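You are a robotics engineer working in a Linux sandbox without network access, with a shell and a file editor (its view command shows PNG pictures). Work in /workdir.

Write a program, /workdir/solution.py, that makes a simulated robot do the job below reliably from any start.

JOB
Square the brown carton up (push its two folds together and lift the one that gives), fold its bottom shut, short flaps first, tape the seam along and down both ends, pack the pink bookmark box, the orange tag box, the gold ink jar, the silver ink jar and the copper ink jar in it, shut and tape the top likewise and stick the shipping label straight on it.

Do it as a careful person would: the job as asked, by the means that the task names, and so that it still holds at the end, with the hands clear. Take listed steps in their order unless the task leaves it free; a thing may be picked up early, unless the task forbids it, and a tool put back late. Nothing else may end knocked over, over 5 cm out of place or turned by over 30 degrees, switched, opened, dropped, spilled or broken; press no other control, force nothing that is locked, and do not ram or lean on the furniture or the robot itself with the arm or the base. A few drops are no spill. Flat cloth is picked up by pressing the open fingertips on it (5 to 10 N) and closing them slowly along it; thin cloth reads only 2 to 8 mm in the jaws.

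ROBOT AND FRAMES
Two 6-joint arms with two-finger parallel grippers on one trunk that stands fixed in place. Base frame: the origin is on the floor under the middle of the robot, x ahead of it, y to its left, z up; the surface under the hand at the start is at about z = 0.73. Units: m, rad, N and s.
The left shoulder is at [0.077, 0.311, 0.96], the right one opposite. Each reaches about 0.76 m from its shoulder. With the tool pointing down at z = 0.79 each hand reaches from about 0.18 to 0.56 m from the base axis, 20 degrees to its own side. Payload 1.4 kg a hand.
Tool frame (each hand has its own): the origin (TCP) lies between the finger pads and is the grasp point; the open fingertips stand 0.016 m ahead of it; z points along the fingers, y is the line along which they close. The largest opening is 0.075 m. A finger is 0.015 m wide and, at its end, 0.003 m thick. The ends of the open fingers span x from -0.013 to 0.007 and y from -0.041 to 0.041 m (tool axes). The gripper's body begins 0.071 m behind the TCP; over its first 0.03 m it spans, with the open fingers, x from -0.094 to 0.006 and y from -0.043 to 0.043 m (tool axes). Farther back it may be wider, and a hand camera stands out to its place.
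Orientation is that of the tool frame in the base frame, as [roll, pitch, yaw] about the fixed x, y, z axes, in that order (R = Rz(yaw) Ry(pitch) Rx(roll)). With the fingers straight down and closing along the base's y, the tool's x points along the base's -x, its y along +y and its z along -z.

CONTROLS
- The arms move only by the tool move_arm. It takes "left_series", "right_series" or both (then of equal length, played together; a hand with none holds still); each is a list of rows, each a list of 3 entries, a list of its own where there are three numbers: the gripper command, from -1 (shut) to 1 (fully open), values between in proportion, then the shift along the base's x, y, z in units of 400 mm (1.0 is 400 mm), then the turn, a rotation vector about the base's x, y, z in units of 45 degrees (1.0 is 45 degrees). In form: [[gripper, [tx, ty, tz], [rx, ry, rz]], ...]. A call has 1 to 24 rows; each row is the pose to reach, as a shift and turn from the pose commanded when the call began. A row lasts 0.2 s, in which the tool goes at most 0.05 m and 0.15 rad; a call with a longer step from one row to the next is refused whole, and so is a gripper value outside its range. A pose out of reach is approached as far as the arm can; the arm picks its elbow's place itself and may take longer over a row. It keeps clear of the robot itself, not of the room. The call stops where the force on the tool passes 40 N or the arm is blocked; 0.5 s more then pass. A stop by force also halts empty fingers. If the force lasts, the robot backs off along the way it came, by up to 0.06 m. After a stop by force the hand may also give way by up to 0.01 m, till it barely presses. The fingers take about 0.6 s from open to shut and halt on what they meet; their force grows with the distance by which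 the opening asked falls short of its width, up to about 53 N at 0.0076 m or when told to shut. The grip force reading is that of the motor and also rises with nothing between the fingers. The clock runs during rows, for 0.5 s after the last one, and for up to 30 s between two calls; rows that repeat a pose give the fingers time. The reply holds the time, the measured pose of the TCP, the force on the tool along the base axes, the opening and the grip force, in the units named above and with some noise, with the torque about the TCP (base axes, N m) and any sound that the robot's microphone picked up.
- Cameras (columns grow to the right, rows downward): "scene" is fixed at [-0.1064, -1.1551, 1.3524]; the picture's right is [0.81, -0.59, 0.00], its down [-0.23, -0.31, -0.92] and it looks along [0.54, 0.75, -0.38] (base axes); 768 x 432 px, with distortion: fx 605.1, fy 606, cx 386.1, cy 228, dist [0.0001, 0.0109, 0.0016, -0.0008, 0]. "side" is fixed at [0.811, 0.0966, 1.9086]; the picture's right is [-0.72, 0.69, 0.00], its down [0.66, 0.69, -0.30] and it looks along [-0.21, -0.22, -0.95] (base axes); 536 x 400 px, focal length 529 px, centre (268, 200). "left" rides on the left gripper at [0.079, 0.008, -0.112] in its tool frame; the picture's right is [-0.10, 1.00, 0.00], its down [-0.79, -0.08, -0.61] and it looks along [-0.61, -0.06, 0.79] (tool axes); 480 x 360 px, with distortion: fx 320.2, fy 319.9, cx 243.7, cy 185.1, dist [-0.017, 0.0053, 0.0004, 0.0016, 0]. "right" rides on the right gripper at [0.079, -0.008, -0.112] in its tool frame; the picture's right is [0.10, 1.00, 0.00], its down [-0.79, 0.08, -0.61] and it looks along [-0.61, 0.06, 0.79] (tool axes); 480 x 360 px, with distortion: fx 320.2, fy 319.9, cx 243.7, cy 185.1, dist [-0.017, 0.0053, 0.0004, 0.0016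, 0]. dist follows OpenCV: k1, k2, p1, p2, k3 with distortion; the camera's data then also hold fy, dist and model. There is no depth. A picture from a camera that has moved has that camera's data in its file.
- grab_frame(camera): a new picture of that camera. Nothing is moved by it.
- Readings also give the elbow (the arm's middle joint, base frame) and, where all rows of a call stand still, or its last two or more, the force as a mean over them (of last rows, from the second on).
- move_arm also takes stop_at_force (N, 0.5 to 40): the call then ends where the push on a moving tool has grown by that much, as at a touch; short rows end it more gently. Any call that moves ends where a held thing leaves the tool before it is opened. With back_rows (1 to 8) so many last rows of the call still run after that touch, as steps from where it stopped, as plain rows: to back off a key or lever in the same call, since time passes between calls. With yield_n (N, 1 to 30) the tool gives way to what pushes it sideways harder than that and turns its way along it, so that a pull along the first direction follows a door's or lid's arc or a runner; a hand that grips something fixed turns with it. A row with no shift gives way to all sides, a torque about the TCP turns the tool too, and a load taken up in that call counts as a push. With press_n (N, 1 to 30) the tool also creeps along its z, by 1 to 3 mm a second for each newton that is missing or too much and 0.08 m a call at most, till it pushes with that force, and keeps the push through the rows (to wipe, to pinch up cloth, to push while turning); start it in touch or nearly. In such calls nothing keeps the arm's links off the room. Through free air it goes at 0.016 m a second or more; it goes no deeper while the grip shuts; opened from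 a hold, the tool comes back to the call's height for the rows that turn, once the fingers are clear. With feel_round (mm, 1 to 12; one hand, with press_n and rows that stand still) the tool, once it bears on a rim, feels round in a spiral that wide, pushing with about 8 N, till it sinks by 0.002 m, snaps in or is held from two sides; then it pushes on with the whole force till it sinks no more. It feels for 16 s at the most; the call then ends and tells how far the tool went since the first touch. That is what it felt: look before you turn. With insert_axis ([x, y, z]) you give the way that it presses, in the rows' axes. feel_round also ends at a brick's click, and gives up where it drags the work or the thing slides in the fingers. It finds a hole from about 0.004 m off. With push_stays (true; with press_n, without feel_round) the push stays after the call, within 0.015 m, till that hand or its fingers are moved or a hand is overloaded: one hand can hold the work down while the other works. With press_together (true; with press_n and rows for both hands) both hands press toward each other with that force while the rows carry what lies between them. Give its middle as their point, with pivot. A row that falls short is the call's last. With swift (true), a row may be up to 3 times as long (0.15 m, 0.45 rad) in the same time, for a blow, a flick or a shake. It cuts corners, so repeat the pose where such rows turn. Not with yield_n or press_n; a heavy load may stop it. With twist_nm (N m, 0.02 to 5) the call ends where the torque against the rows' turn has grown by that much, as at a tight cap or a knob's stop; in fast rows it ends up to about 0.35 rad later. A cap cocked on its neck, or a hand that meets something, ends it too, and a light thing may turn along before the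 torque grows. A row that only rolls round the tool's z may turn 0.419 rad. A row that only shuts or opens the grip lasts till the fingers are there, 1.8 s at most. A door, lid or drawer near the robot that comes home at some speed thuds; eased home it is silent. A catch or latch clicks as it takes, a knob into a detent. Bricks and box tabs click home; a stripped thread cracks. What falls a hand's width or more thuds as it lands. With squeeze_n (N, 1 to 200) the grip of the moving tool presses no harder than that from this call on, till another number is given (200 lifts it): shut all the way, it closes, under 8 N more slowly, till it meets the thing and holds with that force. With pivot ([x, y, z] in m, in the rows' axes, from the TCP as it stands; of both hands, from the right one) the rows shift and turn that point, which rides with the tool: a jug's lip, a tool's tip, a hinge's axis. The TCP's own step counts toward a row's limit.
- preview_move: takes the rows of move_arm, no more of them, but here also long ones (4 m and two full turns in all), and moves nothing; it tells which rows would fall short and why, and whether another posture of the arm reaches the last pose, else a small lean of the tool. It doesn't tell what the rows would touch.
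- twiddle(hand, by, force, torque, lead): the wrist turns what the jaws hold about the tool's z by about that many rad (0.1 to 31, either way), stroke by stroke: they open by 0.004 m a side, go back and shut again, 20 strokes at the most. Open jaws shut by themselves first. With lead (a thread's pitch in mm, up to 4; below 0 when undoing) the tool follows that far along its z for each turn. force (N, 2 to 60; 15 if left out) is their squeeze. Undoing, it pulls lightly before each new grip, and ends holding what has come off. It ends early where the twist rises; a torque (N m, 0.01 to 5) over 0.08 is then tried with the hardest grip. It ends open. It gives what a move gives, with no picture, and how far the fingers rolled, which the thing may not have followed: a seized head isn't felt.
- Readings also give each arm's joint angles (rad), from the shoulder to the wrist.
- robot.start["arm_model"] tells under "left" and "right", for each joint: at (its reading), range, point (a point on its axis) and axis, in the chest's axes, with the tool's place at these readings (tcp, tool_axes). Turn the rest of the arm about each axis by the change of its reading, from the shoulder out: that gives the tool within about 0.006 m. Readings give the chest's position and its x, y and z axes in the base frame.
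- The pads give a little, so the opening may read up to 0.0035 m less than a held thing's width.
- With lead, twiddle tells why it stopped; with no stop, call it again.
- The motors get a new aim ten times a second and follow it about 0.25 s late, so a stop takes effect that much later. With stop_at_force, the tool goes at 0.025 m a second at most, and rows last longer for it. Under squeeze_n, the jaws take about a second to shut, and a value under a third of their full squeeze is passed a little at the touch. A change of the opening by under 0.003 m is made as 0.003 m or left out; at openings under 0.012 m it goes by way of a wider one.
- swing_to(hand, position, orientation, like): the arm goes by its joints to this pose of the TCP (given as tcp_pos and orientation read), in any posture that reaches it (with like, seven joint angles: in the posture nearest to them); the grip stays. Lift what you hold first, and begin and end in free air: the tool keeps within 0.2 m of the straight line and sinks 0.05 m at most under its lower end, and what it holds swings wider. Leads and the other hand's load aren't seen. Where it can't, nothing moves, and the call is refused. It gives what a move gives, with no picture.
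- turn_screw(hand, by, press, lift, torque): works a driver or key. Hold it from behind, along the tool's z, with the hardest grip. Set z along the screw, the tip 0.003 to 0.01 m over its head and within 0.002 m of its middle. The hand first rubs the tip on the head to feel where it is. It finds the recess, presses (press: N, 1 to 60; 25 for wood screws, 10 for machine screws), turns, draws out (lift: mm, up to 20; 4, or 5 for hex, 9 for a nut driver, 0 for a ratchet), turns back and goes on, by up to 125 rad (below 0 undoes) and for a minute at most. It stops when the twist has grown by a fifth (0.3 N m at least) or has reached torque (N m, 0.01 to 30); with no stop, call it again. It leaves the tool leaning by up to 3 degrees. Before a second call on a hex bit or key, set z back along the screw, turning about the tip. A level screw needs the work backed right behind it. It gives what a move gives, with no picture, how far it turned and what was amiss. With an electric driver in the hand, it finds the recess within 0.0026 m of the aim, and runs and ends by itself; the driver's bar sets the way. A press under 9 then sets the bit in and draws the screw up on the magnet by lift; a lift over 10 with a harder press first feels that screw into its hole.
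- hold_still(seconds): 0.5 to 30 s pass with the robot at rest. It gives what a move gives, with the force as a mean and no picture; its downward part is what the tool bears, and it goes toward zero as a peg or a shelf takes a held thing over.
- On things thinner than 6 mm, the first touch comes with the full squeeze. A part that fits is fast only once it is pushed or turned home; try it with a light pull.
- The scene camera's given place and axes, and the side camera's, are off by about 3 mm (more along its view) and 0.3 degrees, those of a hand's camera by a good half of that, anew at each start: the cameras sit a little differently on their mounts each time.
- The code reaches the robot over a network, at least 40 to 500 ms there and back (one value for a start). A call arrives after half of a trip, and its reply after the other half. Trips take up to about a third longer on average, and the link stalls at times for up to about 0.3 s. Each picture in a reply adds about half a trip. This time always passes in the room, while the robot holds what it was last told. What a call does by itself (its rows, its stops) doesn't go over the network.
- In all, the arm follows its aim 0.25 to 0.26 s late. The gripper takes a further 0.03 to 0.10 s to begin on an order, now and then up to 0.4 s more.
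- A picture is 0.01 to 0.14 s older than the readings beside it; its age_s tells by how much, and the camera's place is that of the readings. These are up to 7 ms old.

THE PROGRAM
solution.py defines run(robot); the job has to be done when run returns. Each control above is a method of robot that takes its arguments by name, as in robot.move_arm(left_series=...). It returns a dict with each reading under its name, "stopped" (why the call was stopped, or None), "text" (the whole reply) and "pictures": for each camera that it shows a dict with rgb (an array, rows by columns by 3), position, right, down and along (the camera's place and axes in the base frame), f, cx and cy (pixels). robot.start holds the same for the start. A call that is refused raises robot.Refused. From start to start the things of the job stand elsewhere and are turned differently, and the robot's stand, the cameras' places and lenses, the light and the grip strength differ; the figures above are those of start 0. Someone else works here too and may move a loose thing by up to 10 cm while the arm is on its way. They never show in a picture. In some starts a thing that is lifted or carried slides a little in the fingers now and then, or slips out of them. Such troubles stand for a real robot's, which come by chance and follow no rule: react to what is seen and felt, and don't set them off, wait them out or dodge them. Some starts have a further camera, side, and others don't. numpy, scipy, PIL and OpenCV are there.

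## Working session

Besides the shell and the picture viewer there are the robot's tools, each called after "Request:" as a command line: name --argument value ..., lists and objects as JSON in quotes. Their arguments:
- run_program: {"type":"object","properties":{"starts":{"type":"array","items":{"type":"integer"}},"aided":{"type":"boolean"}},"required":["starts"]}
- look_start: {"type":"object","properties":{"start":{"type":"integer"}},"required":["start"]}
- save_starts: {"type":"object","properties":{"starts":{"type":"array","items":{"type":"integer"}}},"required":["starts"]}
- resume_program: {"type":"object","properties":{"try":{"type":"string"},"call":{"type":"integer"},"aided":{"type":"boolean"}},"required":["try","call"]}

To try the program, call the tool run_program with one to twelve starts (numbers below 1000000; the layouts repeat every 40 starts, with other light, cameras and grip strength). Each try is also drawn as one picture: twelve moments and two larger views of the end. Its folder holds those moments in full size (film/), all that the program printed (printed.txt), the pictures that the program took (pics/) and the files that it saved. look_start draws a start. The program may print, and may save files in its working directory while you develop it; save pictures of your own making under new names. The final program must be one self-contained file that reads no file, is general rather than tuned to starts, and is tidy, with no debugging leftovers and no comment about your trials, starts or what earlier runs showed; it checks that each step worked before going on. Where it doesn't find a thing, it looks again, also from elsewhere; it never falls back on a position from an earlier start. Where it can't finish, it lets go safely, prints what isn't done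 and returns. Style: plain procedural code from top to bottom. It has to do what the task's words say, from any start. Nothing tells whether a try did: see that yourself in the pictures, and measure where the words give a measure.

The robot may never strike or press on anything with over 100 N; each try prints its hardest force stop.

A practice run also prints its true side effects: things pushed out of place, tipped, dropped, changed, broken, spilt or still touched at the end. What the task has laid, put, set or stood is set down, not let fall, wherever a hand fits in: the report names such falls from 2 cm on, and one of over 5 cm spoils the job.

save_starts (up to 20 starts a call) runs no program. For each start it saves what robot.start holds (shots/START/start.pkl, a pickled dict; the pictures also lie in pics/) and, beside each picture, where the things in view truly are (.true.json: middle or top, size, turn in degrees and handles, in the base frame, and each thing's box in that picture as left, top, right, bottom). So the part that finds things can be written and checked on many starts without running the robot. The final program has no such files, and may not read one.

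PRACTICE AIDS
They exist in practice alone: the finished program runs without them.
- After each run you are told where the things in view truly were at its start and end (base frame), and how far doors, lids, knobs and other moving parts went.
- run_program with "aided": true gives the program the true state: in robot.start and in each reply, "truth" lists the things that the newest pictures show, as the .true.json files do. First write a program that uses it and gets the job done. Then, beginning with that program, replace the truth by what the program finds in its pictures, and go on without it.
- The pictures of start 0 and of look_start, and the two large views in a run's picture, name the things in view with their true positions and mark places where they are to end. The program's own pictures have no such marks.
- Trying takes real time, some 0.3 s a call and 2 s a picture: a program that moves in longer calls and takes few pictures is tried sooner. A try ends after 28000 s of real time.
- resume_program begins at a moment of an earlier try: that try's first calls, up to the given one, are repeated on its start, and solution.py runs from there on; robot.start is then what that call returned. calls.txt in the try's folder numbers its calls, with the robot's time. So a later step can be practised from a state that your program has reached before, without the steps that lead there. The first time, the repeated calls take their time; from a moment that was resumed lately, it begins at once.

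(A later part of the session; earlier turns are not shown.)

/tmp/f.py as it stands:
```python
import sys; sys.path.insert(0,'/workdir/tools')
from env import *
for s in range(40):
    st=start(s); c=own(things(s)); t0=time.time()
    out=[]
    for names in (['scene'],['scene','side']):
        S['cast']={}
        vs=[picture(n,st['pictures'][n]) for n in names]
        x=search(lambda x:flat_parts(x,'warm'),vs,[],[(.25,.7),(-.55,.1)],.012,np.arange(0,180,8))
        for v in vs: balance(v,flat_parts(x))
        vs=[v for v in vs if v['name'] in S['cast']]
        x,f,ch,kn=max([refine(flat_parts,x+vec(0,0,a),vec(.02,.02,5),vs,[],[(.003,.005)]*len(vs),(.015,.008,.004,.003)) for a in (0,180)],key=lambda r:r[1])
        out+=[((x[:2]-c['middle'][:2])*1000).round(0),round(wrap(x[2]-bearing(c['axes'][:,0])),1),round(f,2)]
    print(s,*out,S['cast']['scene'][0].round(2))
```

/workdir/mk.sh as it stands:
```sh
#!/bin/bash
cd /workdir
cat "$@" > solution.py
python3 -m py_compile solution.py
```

```bash
cd /workdir && wc -l src/*.py exp/common.py && cat m.sh && cat src/base.py
```

```text
  517 src/base.py
   63 src/carton.py
   87 src/dbg.py
  185 src/flaps.py
  121 src/gun.py
   65 src/label.py
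  174 src/pack.py
  218 src/see.py
   72 src/square.py
   69 src/survey.py
   44 src/things.py
   97 src/turn.py
   81 exp/common.py
 1793 total
#!/bin/bash
cd /workdir; ./mk.sh src/base.py src/dbg.py src/carton.py exp/common.py $(for f in see things survey square turn flaps gun pack label; do [ -f src/$f.py ] && echo src/$f.py; done) exp/$1.py
import numpy as np
import cv2
from scipy.ndimage import map_coordinates
from scipy.optimize import least_squares
from scipy.spatial.transform import Rotation

S = {}
HANDS = ('left', 'right')
OTHER = {'left': 'right', 'right': 'left'}
EX, EY, EZ = np.eye(3)
TABLE = 0.73
LOW = np.array([-2.58, -1.535, 0.035, -1.535, -1.535, -2.059])
HIGH = np.array([2.58, 2.059, 3.05, 1.535, 1.535, 2.059])
DRAG = np.radians([0.42, 1.0, 1.0, 1.0, 1.1, 0.85])
STIFF = np.array([80.0, 80.0, 80.0, 10.0, 10.0, 10.0])
TIP = np.array([0.001, 0.0, 0.016])
TIP_CORNERS = np.array([[x, y, 0.016] for x in (-0.004, 0.007) for y in (-0.002, 0.002)])


class Trouble(Exception):
    pass


# ---------------------------------------------------------------- geometry

def vec(*a):
    return np.array(a, float)


def unit(v):
    v = np.asarray(v, float)
    return v / np.linalg.norm(v)


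def heading(deg):
    return vec(np.cos(np.radians(deg)), np.sin(np.radians(deg)), 0)


def bearing(v):
    return np.degrees(np.arctan2(v[1], v[0]))


def wrap(deg, period=360):
    return (deg + period / 2) % period - period / 2


def from_rotvec(v):
    a = np.sqrt(v[0] * v[0] + v[1] * v[1] + v[2] * v[2])
    if a < 1e-12:
        return np.eye(3)
    K = np.array([[0, -v[2], v[1]], [v[2], 0, -v[0]], [-v[1], v[0], 0]]) / a
    return np.eye(3) + np.sin(a) * K + (1 - np.cos(a)) * K @ K


def rot(axis, deg):
    return from_rotvec(unit(axis) * np.radians(deg))


def turns(axis, a):
    """Rotations about base axis number axis, for an array of angles."""
    M, i, j = np.zeros(np.shape(a) + (3, 3)), (axis + 1) % 3, (axis + 2) % 3
    M[..., axis, axis] = 1
    M[..., i, i] = M[..., j, j] = np.cos(a)
    M[..., j, i], M[..., i, j] = np.sin(a), -np.sin(a)
    return M


def rotvec(R):
    return Rotation.from_matrix(R).as_rotvec()


def cross(a, b):
    return vec(a[1] * b[2] - a[2] * b[1], a[2] * b[0] - a[0] * b[2], a[0] * b[1] - a[1] * b[0])


def frame(z, x):
    z = unit(z)
    x = unit(np.asarray(x, float) - z * np.dot(x, z))
    return np.stack([x, cross(z, x), z], 1)


def between(a, b, t):
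    return a[0] + (b[0] - a[0]) * t, from_rotvec(rotvec(b[1] @ a[1].T) * t) @ a[1]


def shifted(a, by):
    return a[0] + by, a[1]


def within(outer, inner):
    return outer[0] + outer[1] @ inner[0], outer[1] @ inner[1]


def tip_at(p, R, tip=TIP):
    return np.asarray(p, float) - R @ tip, R


def touching(p, R, into):
    """The tool pose whose shut fingertips just meet a surface at p, pressing along into."""
    lead = ((TIP_CORNERS - TIP) @ (into @ R)[..., None]).max(-2)
    return p - lead * into - R @ TIP, R


# ---------------------------------------------------------------- the arms' model

def shoulder(hand):
    return vec(0.06, 0.3 if hand == 'left' else -0.3, 0.96)


def links(hand, q):
    """Elbow, wrist and tool pose of the nominal arm at these joint angles."""
    turn, upper, lower = turns(2, q[..., 0]), q[..., 1, None], q[..., 1, None] + q[..., 2, None] - 0.2402
    ahead = turn[..., 0]
    elbow = shoulder(hand) + (0.02 + 0.264 * np.sin(upper)) * ahead + 0.264 * np.cos(upper) * EZ
    wrist = elbow + 0.2522 * (np.sin(lower) * ahead + np.cos(lower) * EZ)
    link = turn @ turns(1, q[..., 1] + q[..., 2] + q[..., 3] - np.pi / 2)
    R = (link @ turns(2, q[..., 4]) @ turns(0, q[..., 5]))[..., ::-1] * vec(-1, 1, 1)
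    return elbow, wrist, wrist + 0.074 * link[..., 0] + 0.1663 * R[..., 2] + 0.044 * R[..., 0], R


def forward(hand, q):
    return links(hand, q)[2:]


def inverse(hand, p, R):
    """The joint angles of the nominal arm for a tool pose; the elbow comes out beyond straight where it is too far."""
    x, z = R[..., 0], R[..., 2]
    w = p - 0.1663 * z - 0.044 * x - shoulder(hand)
    q1 = np.arctan2(w[..., 1], w[..., 0])
    turn = turns(2, q1)
    q5 = np.arcsin(np.clip((z * turn[..., 1]).sum(-1), -1, 1))
    pitch = (np.arctan2(-z[..., 2], (z * turn[..., 0]).sum(-1)) + 2) % (2 * np.pi) - 2
    link = turn @ turns(1, pitch) @ turns(2, q5)
    q6 = np.arctan2((x * link[..., 1]).sum(-1), -(x * link[..., 2]).sum(-1))
    r, h = np.hypot(w[..., 0], w[..., 1]) - 0.02 - 0.074 * np.cos(pitch), w[..., 2] + 0.074 * np.sin(pitch)
    c = (r * r + h * h - 0.264 ** 2 - 0.2522 ** 2) / (2 * 0.264 * 0.2522)
    bend = np.where(c < 1, np.arccos(np.clip(c, -1, 1)), 1 - c)
    q2 = np.arctan2(r, h) - np.arctan2(0.2522 * np.sin(bend), 0.264 + 0.2522 * np.cos(bend))
    q3 = bend + 0.2402
    return np.stack([q1, q2, q3, pitch - (q2 + q3 - np.pi / 2), q5, q6], -1)


def true_pose(hand, q, fault=None):
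    """Where the tool really is at these joint readings, given the arm's joint offsets and the shift and tilt of its base."""
    fault = S['fault'][hand] if fault is None else fault
    p, R = forward(hand, q + fault[:6])
    B = from_rotvec(vec(fault[9], fault[10], 0))
    return shoulder(hand) + (p - shoulder(hand)) @ B.T + fault[6:9], B @ R


def joints(hand, p, R):
    """The joint readings that bring the tool to a true pose."""
    fault = S['fault'][hand]
    B = from_rotvec(vec(-fault[9], -fault[10], 0))
    return inverse(hand, shoulder(hand) + (p - fault[6:9] - shoulder(hand)) @ B.T, B @ R) - fault[:6]


def strain(hand, q, force, point):
    """How far the soft joints must be led for a point of the tool to push with this force."""
    p, R = forward(hand, q + np.vstack([np.zeros(6), np.eye(6) * 1e-4]))
    tips = p + R @ point
    return (tips[1:] - tips[0]) @ force / 1e-4 / STIFF


def slack(q):
    """How far the joints stay from their ends (rad); below 0 they are out of range."""
    return np.minimum(np.minimum(q - LOW, HIGH - q).min(-1), q[..., 2] - 0.45)


def room(hand, p, R):
    return slack(joints(hand, p, R))


def read_pose(hand, reply=None):
    r = reply or S['last']
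    return vec(*r[hand + '_tcp_pos']), Rotation.from_euler('xyz', r[hand + '_orientation']).as_matrix()


def read_joints(hand):
    return inverse(hand, *read_pose(hand))


def pose(hand):
    return true_pose(hand, read_joints(hand))


def goal(hand):
    return true_pose(hand, S['want'][hand])


def tip(hand):
    p, R = pose(hand)
    return p + R @ S['point'][hand]


def width(hand):
    return S['last'][hand + '_gripper_width']


# ---------------------------------------------------------------- moving

def begin(robot):
    S.update(robot=robot, last=robot.start, things={}, cast={}, nudge={}, fixed=[name for name in robot.start['pictures'] if name not in HANDS])
    for key in ('aim', 'want'):
        S[key] = {h: read_joints(h) for h in HANDS}
    for key, n in (('fault', 11), ('way', 6), ('trim', 6), ('push', 3), ('load', 4), ('held', (0, 4))):
        S[key] = {h: np.zeros(n) for h in HANDS}
    S['grip'] = {h: 1.0 for h in HANDS}
    S['point'] = {h: TIP for h in HANDS}


def steps(a, b, step, turn):
    return max(1, int(np.ceil(max(np.linalg.norm(b[0] - a[0]) / step, np.linalg.norm(rotvec(b[1] @ a[1].T)) / turn))))


def play(plan, **options):
    """Runs equally long lists of (joint angles, push) for one hand or both, leading each joint by its friction and load."""
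    aims = {}
    for h, path in plan.items():
        if min(slack(q) for q, _ in path) < 0.02:
            raise Trouble('a pose is out of the %s arm\'s reach' % h)
    for h, path in plan.items():
        aims[h] = [forward(h, S['aim'][h])]
        for q, push in path:
            S['way'][h] = np.clip(S['way'][h] + (q - S['want'][h]) / 0.005, -1, 1)
            S['trim'][h] = S['trim'][h] * np.exp(-np.abs(q - S['want'][h]).max() / 0.6)
            lead = DRAG * S['way'][h] + S['trim'][h]
            lead += strain(h, q, push, S['point'][h]) + strain(h, q, S['load'][h][3] * EZ, S['load'][h][:3])
            aims[h].append(forward(h, np.clip(q + lead, np.maximum(LOW + 0.01, vec(-9, -9, 0.3, -9, -9, -9)), HIGH - 0.01)))
            S['want'][h], S['push'][h] = q, push
    rows = []
    for i in range(len(path)):
        n = max(steps(a[i], a[i + 1], 0.049, 0.147) for a in aims.values())
        rows += [{h: between(a[i], a[i + 1], (k + 1) / n) for h, a in aims.items()} for k in range(n)]
    for i in range(0, len(rows), 24):
        series = {}
        for h in plan:
            p0, R0 = forward(h, S['aim'][h])
            series[h + '_series'] = [[float(S['grip'][h]), ((row[h][0] - p0) / 0.4).tolist(), (rotvec(row[h][1] @ R0.T) / (np.pi / 4)).tolist()]
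                                     for row in rows[i:i + 24]]
            S['aim'][h] = inverse(h, *rows[i:i + 24][-1][h])
        reply = S['last'] = S['robot'].move_arm(**series, **options)
        trace(reply, plan)
        if reply['stopped'] or 'out of reach' in reply['text']:
            for h in plan:
                S['aim'][h], S['want'][h] = read_joints(h), read_joints(h)
                for key in ('way', 'trim', 'push'):
                    S[key][h] = S[key][h] * 0
            return False
    return True


def move(step=0.03, turn=0.12, rest=1, options=None, **ways):
    """Moves one hand or both along straight lines through lists of (place, axes) or (place, axes, push); two lists go together."""
    count, plan = max(len(w) for w in ways.values()), {h: [] for h in ways}
    for h, way in ways.items():
        way = [goal(h) + (S['push'][h],)] + list(way) + [way[-1]] * (count - len(way))
        for i in range(count):
            way[i + 1] = (tuple(way[i + 1]) + way[i][2:])[:3]
        ways[h] = way
    for i in range(count):
        n = max(max(steps(w[i], w[i + 1], step, turn), int(np.ceil(np.linalg.norm(w[i + 1][2] - w[i][2]) / 2))) for w in ways.values())
        for h, w in ways.items():
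            plan[h] += [(joints(h, *between(w[i], w[i + 1], t)), w[i][2] + (w[i + 1][2] - w[i][2]) * t) for t in np.arange(1, n + 1) / n]
    return play({h: path + path[-1:] * rest for h, path in plan.items()}, **(options or {}))


def go(hand, *poses, **kw):
    return move(**{hand: poses}, **kw)


def push(**forces):
    return move(**{h: [goal(h) + (f,)] for h, f in forces.items()})


def stay(*hands, rows=2, **options):
    return play({h: [(S['want'][h], S['push'][h])] * rows for h in hands}, **options)


def settle(*hands, tol=0.0015, tries=3):
    """Leads the joints of hands in free air on till they stand where they are wanted."""
    for _ in range(tries):
        off = [h for h in hands if np.linalg.norm(tip(h) - goal(h)[0] - goal(h)[1] @ S['point'][h]) > tol]
        if not off:
            return
        for h in off:
            miss = S['want'][h] - read_joints(h)
            miss[np.abs(miss) < 0.002] = 0
            way = S['way'][h]
            S['trim'][h] = np.clip(S['trim'][h] + 0.8 * miss * np.abs(way), -0.12, 0.12)
            S['way'][h] = np.where(miss == 0, way, np.sign(miss) * np.where(way * miss > 0, 1, 0.7))
        stay(*off)


def open_to(hand, opening):
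    """Sets the opening that the fingers take with the next move."""
    S['grip'][hand] = np.clip(opening / 0.0375 - 1, -1, 1)


def grip(hand, opening, rows=3, **options):
    open_to(hand, opening)
    stay(hand, rows=rows, **options)
    return width(hand)


# ---------------------------------------------------------------- planning

def box(middle, axes, half):
    return np.asarray(middle, float), axes, np.asarray(half, float)


def obstacles(*but):
    """The table, the robot's trunk and the known things as boxes, without those named."""
    fixed = [box([0.7, 0, TABLE - 0.2], np.eye(3), [0.55, 2, 0.2]), box([-0.12, 0, 0.59], np.eye(3), [0.3, 0.42, 0.3]),
             box([-0.19, 0, 0.9], np.eye(3), [0.3, 0.35, 0.1])]
    return fixed + [b for name, boxes in S['things'].items() if name not in but for b in boxes]


def hand_shape(hand, opening=None):
    """Balls that cover a hand and what it holds: tool x, y, z, radius and the gap that each should keep."""
    half = ((S['grip'][hand] + 1) * 0.0375 if opening is None else opening) / 2
    balls = []
    for d in np.arange(0.012, 0.088, 0.005):
        thick = 0.002 + 0.176 * d + 0.18 * max(0, d - 0.025)
        balls += [[x, y, 0.016 - d, 0, 0.13 * d] for x in (0.007, -0.004 - 0.9 * d) for y in (-half - thick, half + thick)]
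    balls += [[0.002 - 0.45 * d, side * (half + 0.36 * d - 0.012), 0.016 - d, 0.01, 0.008] for d in (0.05, 0.072) for side in (-1, 1)]
    balls += [[x, y, -0.086, 0.016, 0.012] for x in (-0.08, -0.056, -0.032, -0.008) for y in (-0.03, 0, 0.03)]
    balls += [[0.079, 0, -0.115, 0.02, 0.012], [0.05, 0, -0.125, 0.01, 0.012], [0.02, 0, -0.13, 0.012, 0.012]]
    balls += [[-0.044, 0, z, 0.036, 0.015] for z in (-0.125, -0.166, -0.2)]
    return np.vstack([balls, np.c_[S['held'][hand], np.full(len(S['held'][hand]), 0.012)]])


def arm_balls(hand, q, shape):
    """The middles of the balls of a hand and its arm at joint readings q, with their radii and gaps."""
    p, R = true_pose(hand, q)
    q = q + S['fault'][hand][:6]
    elbow, wrist = links(hand, q)[:2]
    link = turns(2, q[..., 0]) @ turns(1, q[..., 1] + q[..., 2] + q[..., 3] - np.pi / 2)
    motor = [wrist + link @ vec(x, 0, z) for x, z in ((0.074, 0.052), (0.074, 0.084), (0.035, 0.03))]
    arm = np.stack(motor + [wrist + (elbow - wrist) * t for t in (0, 0.25, 0.5, 0.75, 1)], -2)
    middles = np.concatenate([p[..., None, :] + shape[:, :3] @ R.swapaxes(-1, -2), arm], -2)
    return middles, np.r_[shape[:, 3], [0.033] * 3, [0.045] * 5], np.r_[shape[:, 4], [0.02] * 8]


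def gaps(middles, boxes):
    """The distance of points from the nearest box; below 0 inside."""
    flat, best = middles.reshape(-1, 3).astype(np.float32), np.inf
    for middle, axes, half in boxes:
        d = np.abs(flat @ axes.astype(np.float32) - (middle @ axes).astype(np.float32)) - half.astype(np.float32)
        outside = np.maximum(d, 0)
        best = np.minimum(best, np.sqrt(np.einsum('ij,ij->i', outside, outside)) + np.minimum(np.maximum(np.maximum(d[:, 0], d[:, 1]), d[:, 2]), 0))
    return best.reshape(middles.shape[:-1])


def apart(middles, hand, q):
    """The distance of points from an arm that stands at q."""
    others, radii, _ = arm_balls(hand, q, hand_shape(hand))
    keep = np.r_[np.arange(0, 64, 7), np.arange(64, len(radii))]
    d = np.sqrt(np.maximum((middles ** 2).sum(-1)[..., None] - 2 * middles @ others[keep].T + (others[keep] ** 2).sum(-1), 0))
    return (d - np.maximum(radii[keep], 0.012)).min(-1)


def give(hand, p, R, force):
    """About how far the soft wrist gives when the tool pushes with a force."""
    lever = p - links(hand, joints(hand, p, R))[1]
    return np.linalg.norm(np.cross(lever, force), axis=-1) * np.linalg.norm(lever, axis=-1) / STIFF[3]


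def tool_axes():
    """Orientations of the tool all over the lower half of the sphere."""
    if 'axes' not in S:
        S['axes'] = np.array([rot(heading(az + 90), -tilt) @ frame(-EZ, heading(spin))
                              for tilt in range(0, 91, 10) for az in np.linspace(0, 360, int(24 * np.sin(np.radians(tilt))) + 1, endpoint=False)
                              for spin in range(0, 360, 20)])
    return S['axes']


def pose_costs(hand, p, R, boxes, other=None, opening=None, soft=()):
    """What speaks against each of many tool poses: joints near their ends, boxes and the other arm too near.
    The fingers' ends may touch the soft boxes."""
    q = joints(hand, p, R)
    free = slack(q)
    cost, ok = np.full(len(q), np.inf), free > 0.08
    if ok.any():
        middles, radii, gap = arm_balls(hand, q[ok], hand_shape(hand, opening))
        d = gaps(middles, boxes)
        if len(soft):
            d[:, 12:] = np.minimum(d[:, 12:], gaps(middles[:, 12:], soft) + 0.003)
        if other is not None:
            d = np.minimum(d, apart(middles, OTHER[hand], other) - 0.01)
        clear = ((d - radii) / gap).min(-1)
        wrist = np.linalg.norm((middles[:, -5] - shoulder(hand))[:, :2], axis=1)
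        cost[ok] = (np.maximum(0.45 - free[ok], 0) / 0.25) ** 2 + (np.maximum(0.16 - wrist, 0) / 0.03) ** 2
        cost[ok] += (np.maximum(1.3 - clear, 0) / 0.6) ** 2 + (np.maximum(0.5 - clear, 0) / 0.12) ** 2
    return cost


def touches(at, into, **more):
    """A stage at which the shut fingertips meet a surface."""
    return dict(poses=touching(at, tool_axes(), into), opening=0, **more)


def pinches(at, normal, opening, **more):
    """A stage at which the fingers close along a normal."""
    first = frame(cross(normal, vec(0.3, 0.2, 1)), normal)[:, [1, 0, 2]] * vec(-1, 1, 1)
    R = np.array([rot(normal, a) @ first * flip for a in range(0, 360, 5) for flip in (vec(1, 1, 1), vec(-1, -1, 1))])
    return dict(poses=(np.tile(at, (len(R), 1)), R), opening=opening, **more)


def plan(hand, stages):
    """Picks a tool pose for each stage, so that the hand keeps clear and turns little.
    A stage holds poses, opening and boxes, and perhaps soft (boxes), other (the other arm's joints),
    off (a shift that the tool must be able to make), turn (which it should follow from the stage before) and force (with which it is to push)."""
    layers = []
    for stage in stages:
        p, R = stage['poses']
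        cost = (give(hand, p, R, stage.get('force', np.zeros(3))) / 0.02) ** 2
        for at in [p] + ([p + stage['off']] if 'off' in stage else []):
            cost = cost + pose_costs(hand, at, R, stage['boxes'], stage.get('other'), stage['opening'], stage.get('soft', ()))
        keep = np.argsort(cost)[:500]
        keep = keep[cost[keep] < 60]
        if not len(keep):
            return None, np.inf
        total, came = cost[keep], None
        if layers:
            before, sofar, _ = layers[-1]
            turned = stage.get('turn', np.eye(3)) @ before[1]
            swing = np.arccos(np.clip((R[keep].reshape(-1, 9) @ turned.reshape(-1, 9).T - 1) / 2, -1, 1))
            options = sofar + (swing / 0.5) ** 2 + 0.6 * swing + 100 * (swing > 0.9)
            came, total = options.argmin(1), total + options.min(1)
        layers.append(((p[keep], R[keep]), total, came))
    k, poses = layers[-1][1].argmin(), []
    cost = layers[-1][1][k]
    for (p, R), _, came in layers[::-1]:
        poses.insert(0, (p[k], R[k]))
        k = k if came is None else came[k]
    return poses, cost


def easiest(hand, ways, boxes, opening=None):
    """Of (extra cost, list of poses), the list that the arm can follow most easily, with its cost."""
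    costs = [extra + pose_costs(hand, np.array([p[0] for p in way]), np.array([p[1] for p in way]), boxes, None, opening).max() for extra, way in ways]
    return ways[int(np.argmin(costs))][1], min(costs)


def joint_line(corners, step):
    path = [corners[0][None]]
    for a, b in zip(corners, corners[1:]):
        n = int(np.abs(b - a).max() / step) + 1
        path.append(a + (b - a) * np.arange(1, n + 1)[:, None] / n)
    return np.vstack(path)


def travel(hand, target, boxes=None):
    """Takes a hand by its joints to a pose, on a way that keeps clear of the boxes and of the other arm."""
    boxes, shape = obstacles() if boxes is None else boxes, hand_shape(hand)
    shape = np.vstack([shape, np.r_[TIP, 0.008, 0]])

    def clearance(q):
        middles, radii, _ = arm_balls(hand, q, shape)
        return (np.minimum(gaps(middles, boxes), apart(middles, OTHER[hand], S['want'][OTHER[hand]]) - 0.01) - radii).min(-1)

    q0, q1 = S['want'][hand], joints(hand, *target)
    ends = np.maximum(clearance(np.array([q0, q1])), 0.004)
    ways, chance = [[q0, q1]], np.random.default_rng(0)
    for k in range(300):
        lift = [vec(0, -chance.uniform(0, 0.25 + k / 300), 0, 0, 0, 0) + chance.normal(0, 0.04 + k / 900, 6) for _ in range(2)]
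        t = chance.uniform(0, 0.4, 2) * (k % 2)
        ways.append([q0, q0 + (q1 - q0) * t[0] + lift[0], q1 + (q0 - q1) * t[1] + lift[1], q1])
    best = -np.inf, None
    for way in sorted(ways, key=lambda w: np.abs(np.diff(w, axis=0)).max(1).sum()):
        q = joint_line(way, 0.04)[1:]
        if slack(q).min() < min(0.08, slack(q0), slack(q1)):
            continue
        need = np.minimum(0.03, np.minimum(ends[0] - 0.003 + 0.06 * np.abs(q - q0).max(1), ends[1] - 0.003 + 0.06 * np.abs(q - q1).max(1)))
        best = max(best, ((clearance(q) - need).min(), way), key=lambda b: b[0])
        if best[0] >= 0:
            break
    log('travel', hand, round(best[0], 3), ends.round(3))
    if best[0] < -0.02:
        raise Trouble('the %s arm finds no free way' % hand)
    if not play({hand: [(q, np.zeros(3)) for q in joint_line(best[1], 0.1)[1:]] + [(q1, np.zeros(3))]}):
        raise Trouble('the %s arm was stopped on its way' % hand)


def withdraw(hand, by):
    """Shifts the fingertips, leaning the tool as far as the arm needs to get there."""
    p, R = goal(hand)
    axis = cross(p - shoulder(hand), EZ)
    poses = [tip_at(p + R @ TIP + by, rot(axis, lean) @ R) for lean in (0, 6, -6, 12, -12, 18, 26, 34)]
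    go(hand, max(poses, key=lambda pose: min(room(hand, *pose), 0.15)) + (np.zeros(3),))


def park(hand):
    way = heading(10 if hand == 'left' else -25)
    travel(hand, tip_at(shoulder(hand) + 0.33 * way + 0.03 * EZ, frame(0.5 * way - EZ, -way)))


def camera_mount(hand):
    """The hand camera's place and its axes (right, down, along) in the tool frame."""
    s = 1 if hand == 'left' else -1
    right, along = vec(-0.10 * s, 1, 0), unit(vec(-0.61, -0.06 * s, 0.79))
    right = unit(right - along * (right @ along))
    return vec(0.079, 0.008 * s, -0.112), np.stack([right, cross(along, right), along], 1)


def aim_camera(hand, target, toward, distance):
    """Brings a hand's camera to look at a target, as nearly along toward as the arm allows."""
    at, axes = camera_mount(hand)
    sight = unit(axes @ vec(0, -0.22, 1))
    R = np.concatenate([tool_axes()] * 3)
    far = distance * np.repeat([1, 0.85, 1.2], len(tool_axes()))
    p = target - far[:, None] * (R @ sight) - R @ at
    cost = pose_costs(hand, p, R, obstacles(), S['want'][OTHER[hand]], 0.075) + 12 * (1 - R @ sight @ unit(toward)) + np.abs(far / distance - 1) * 2
    i = cost.argmin()
    log('aim', hand, cost[i].round(1), (R[i] @ sight).round(2), far[i])
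    travel(hand, (p[i], R[i]))
```

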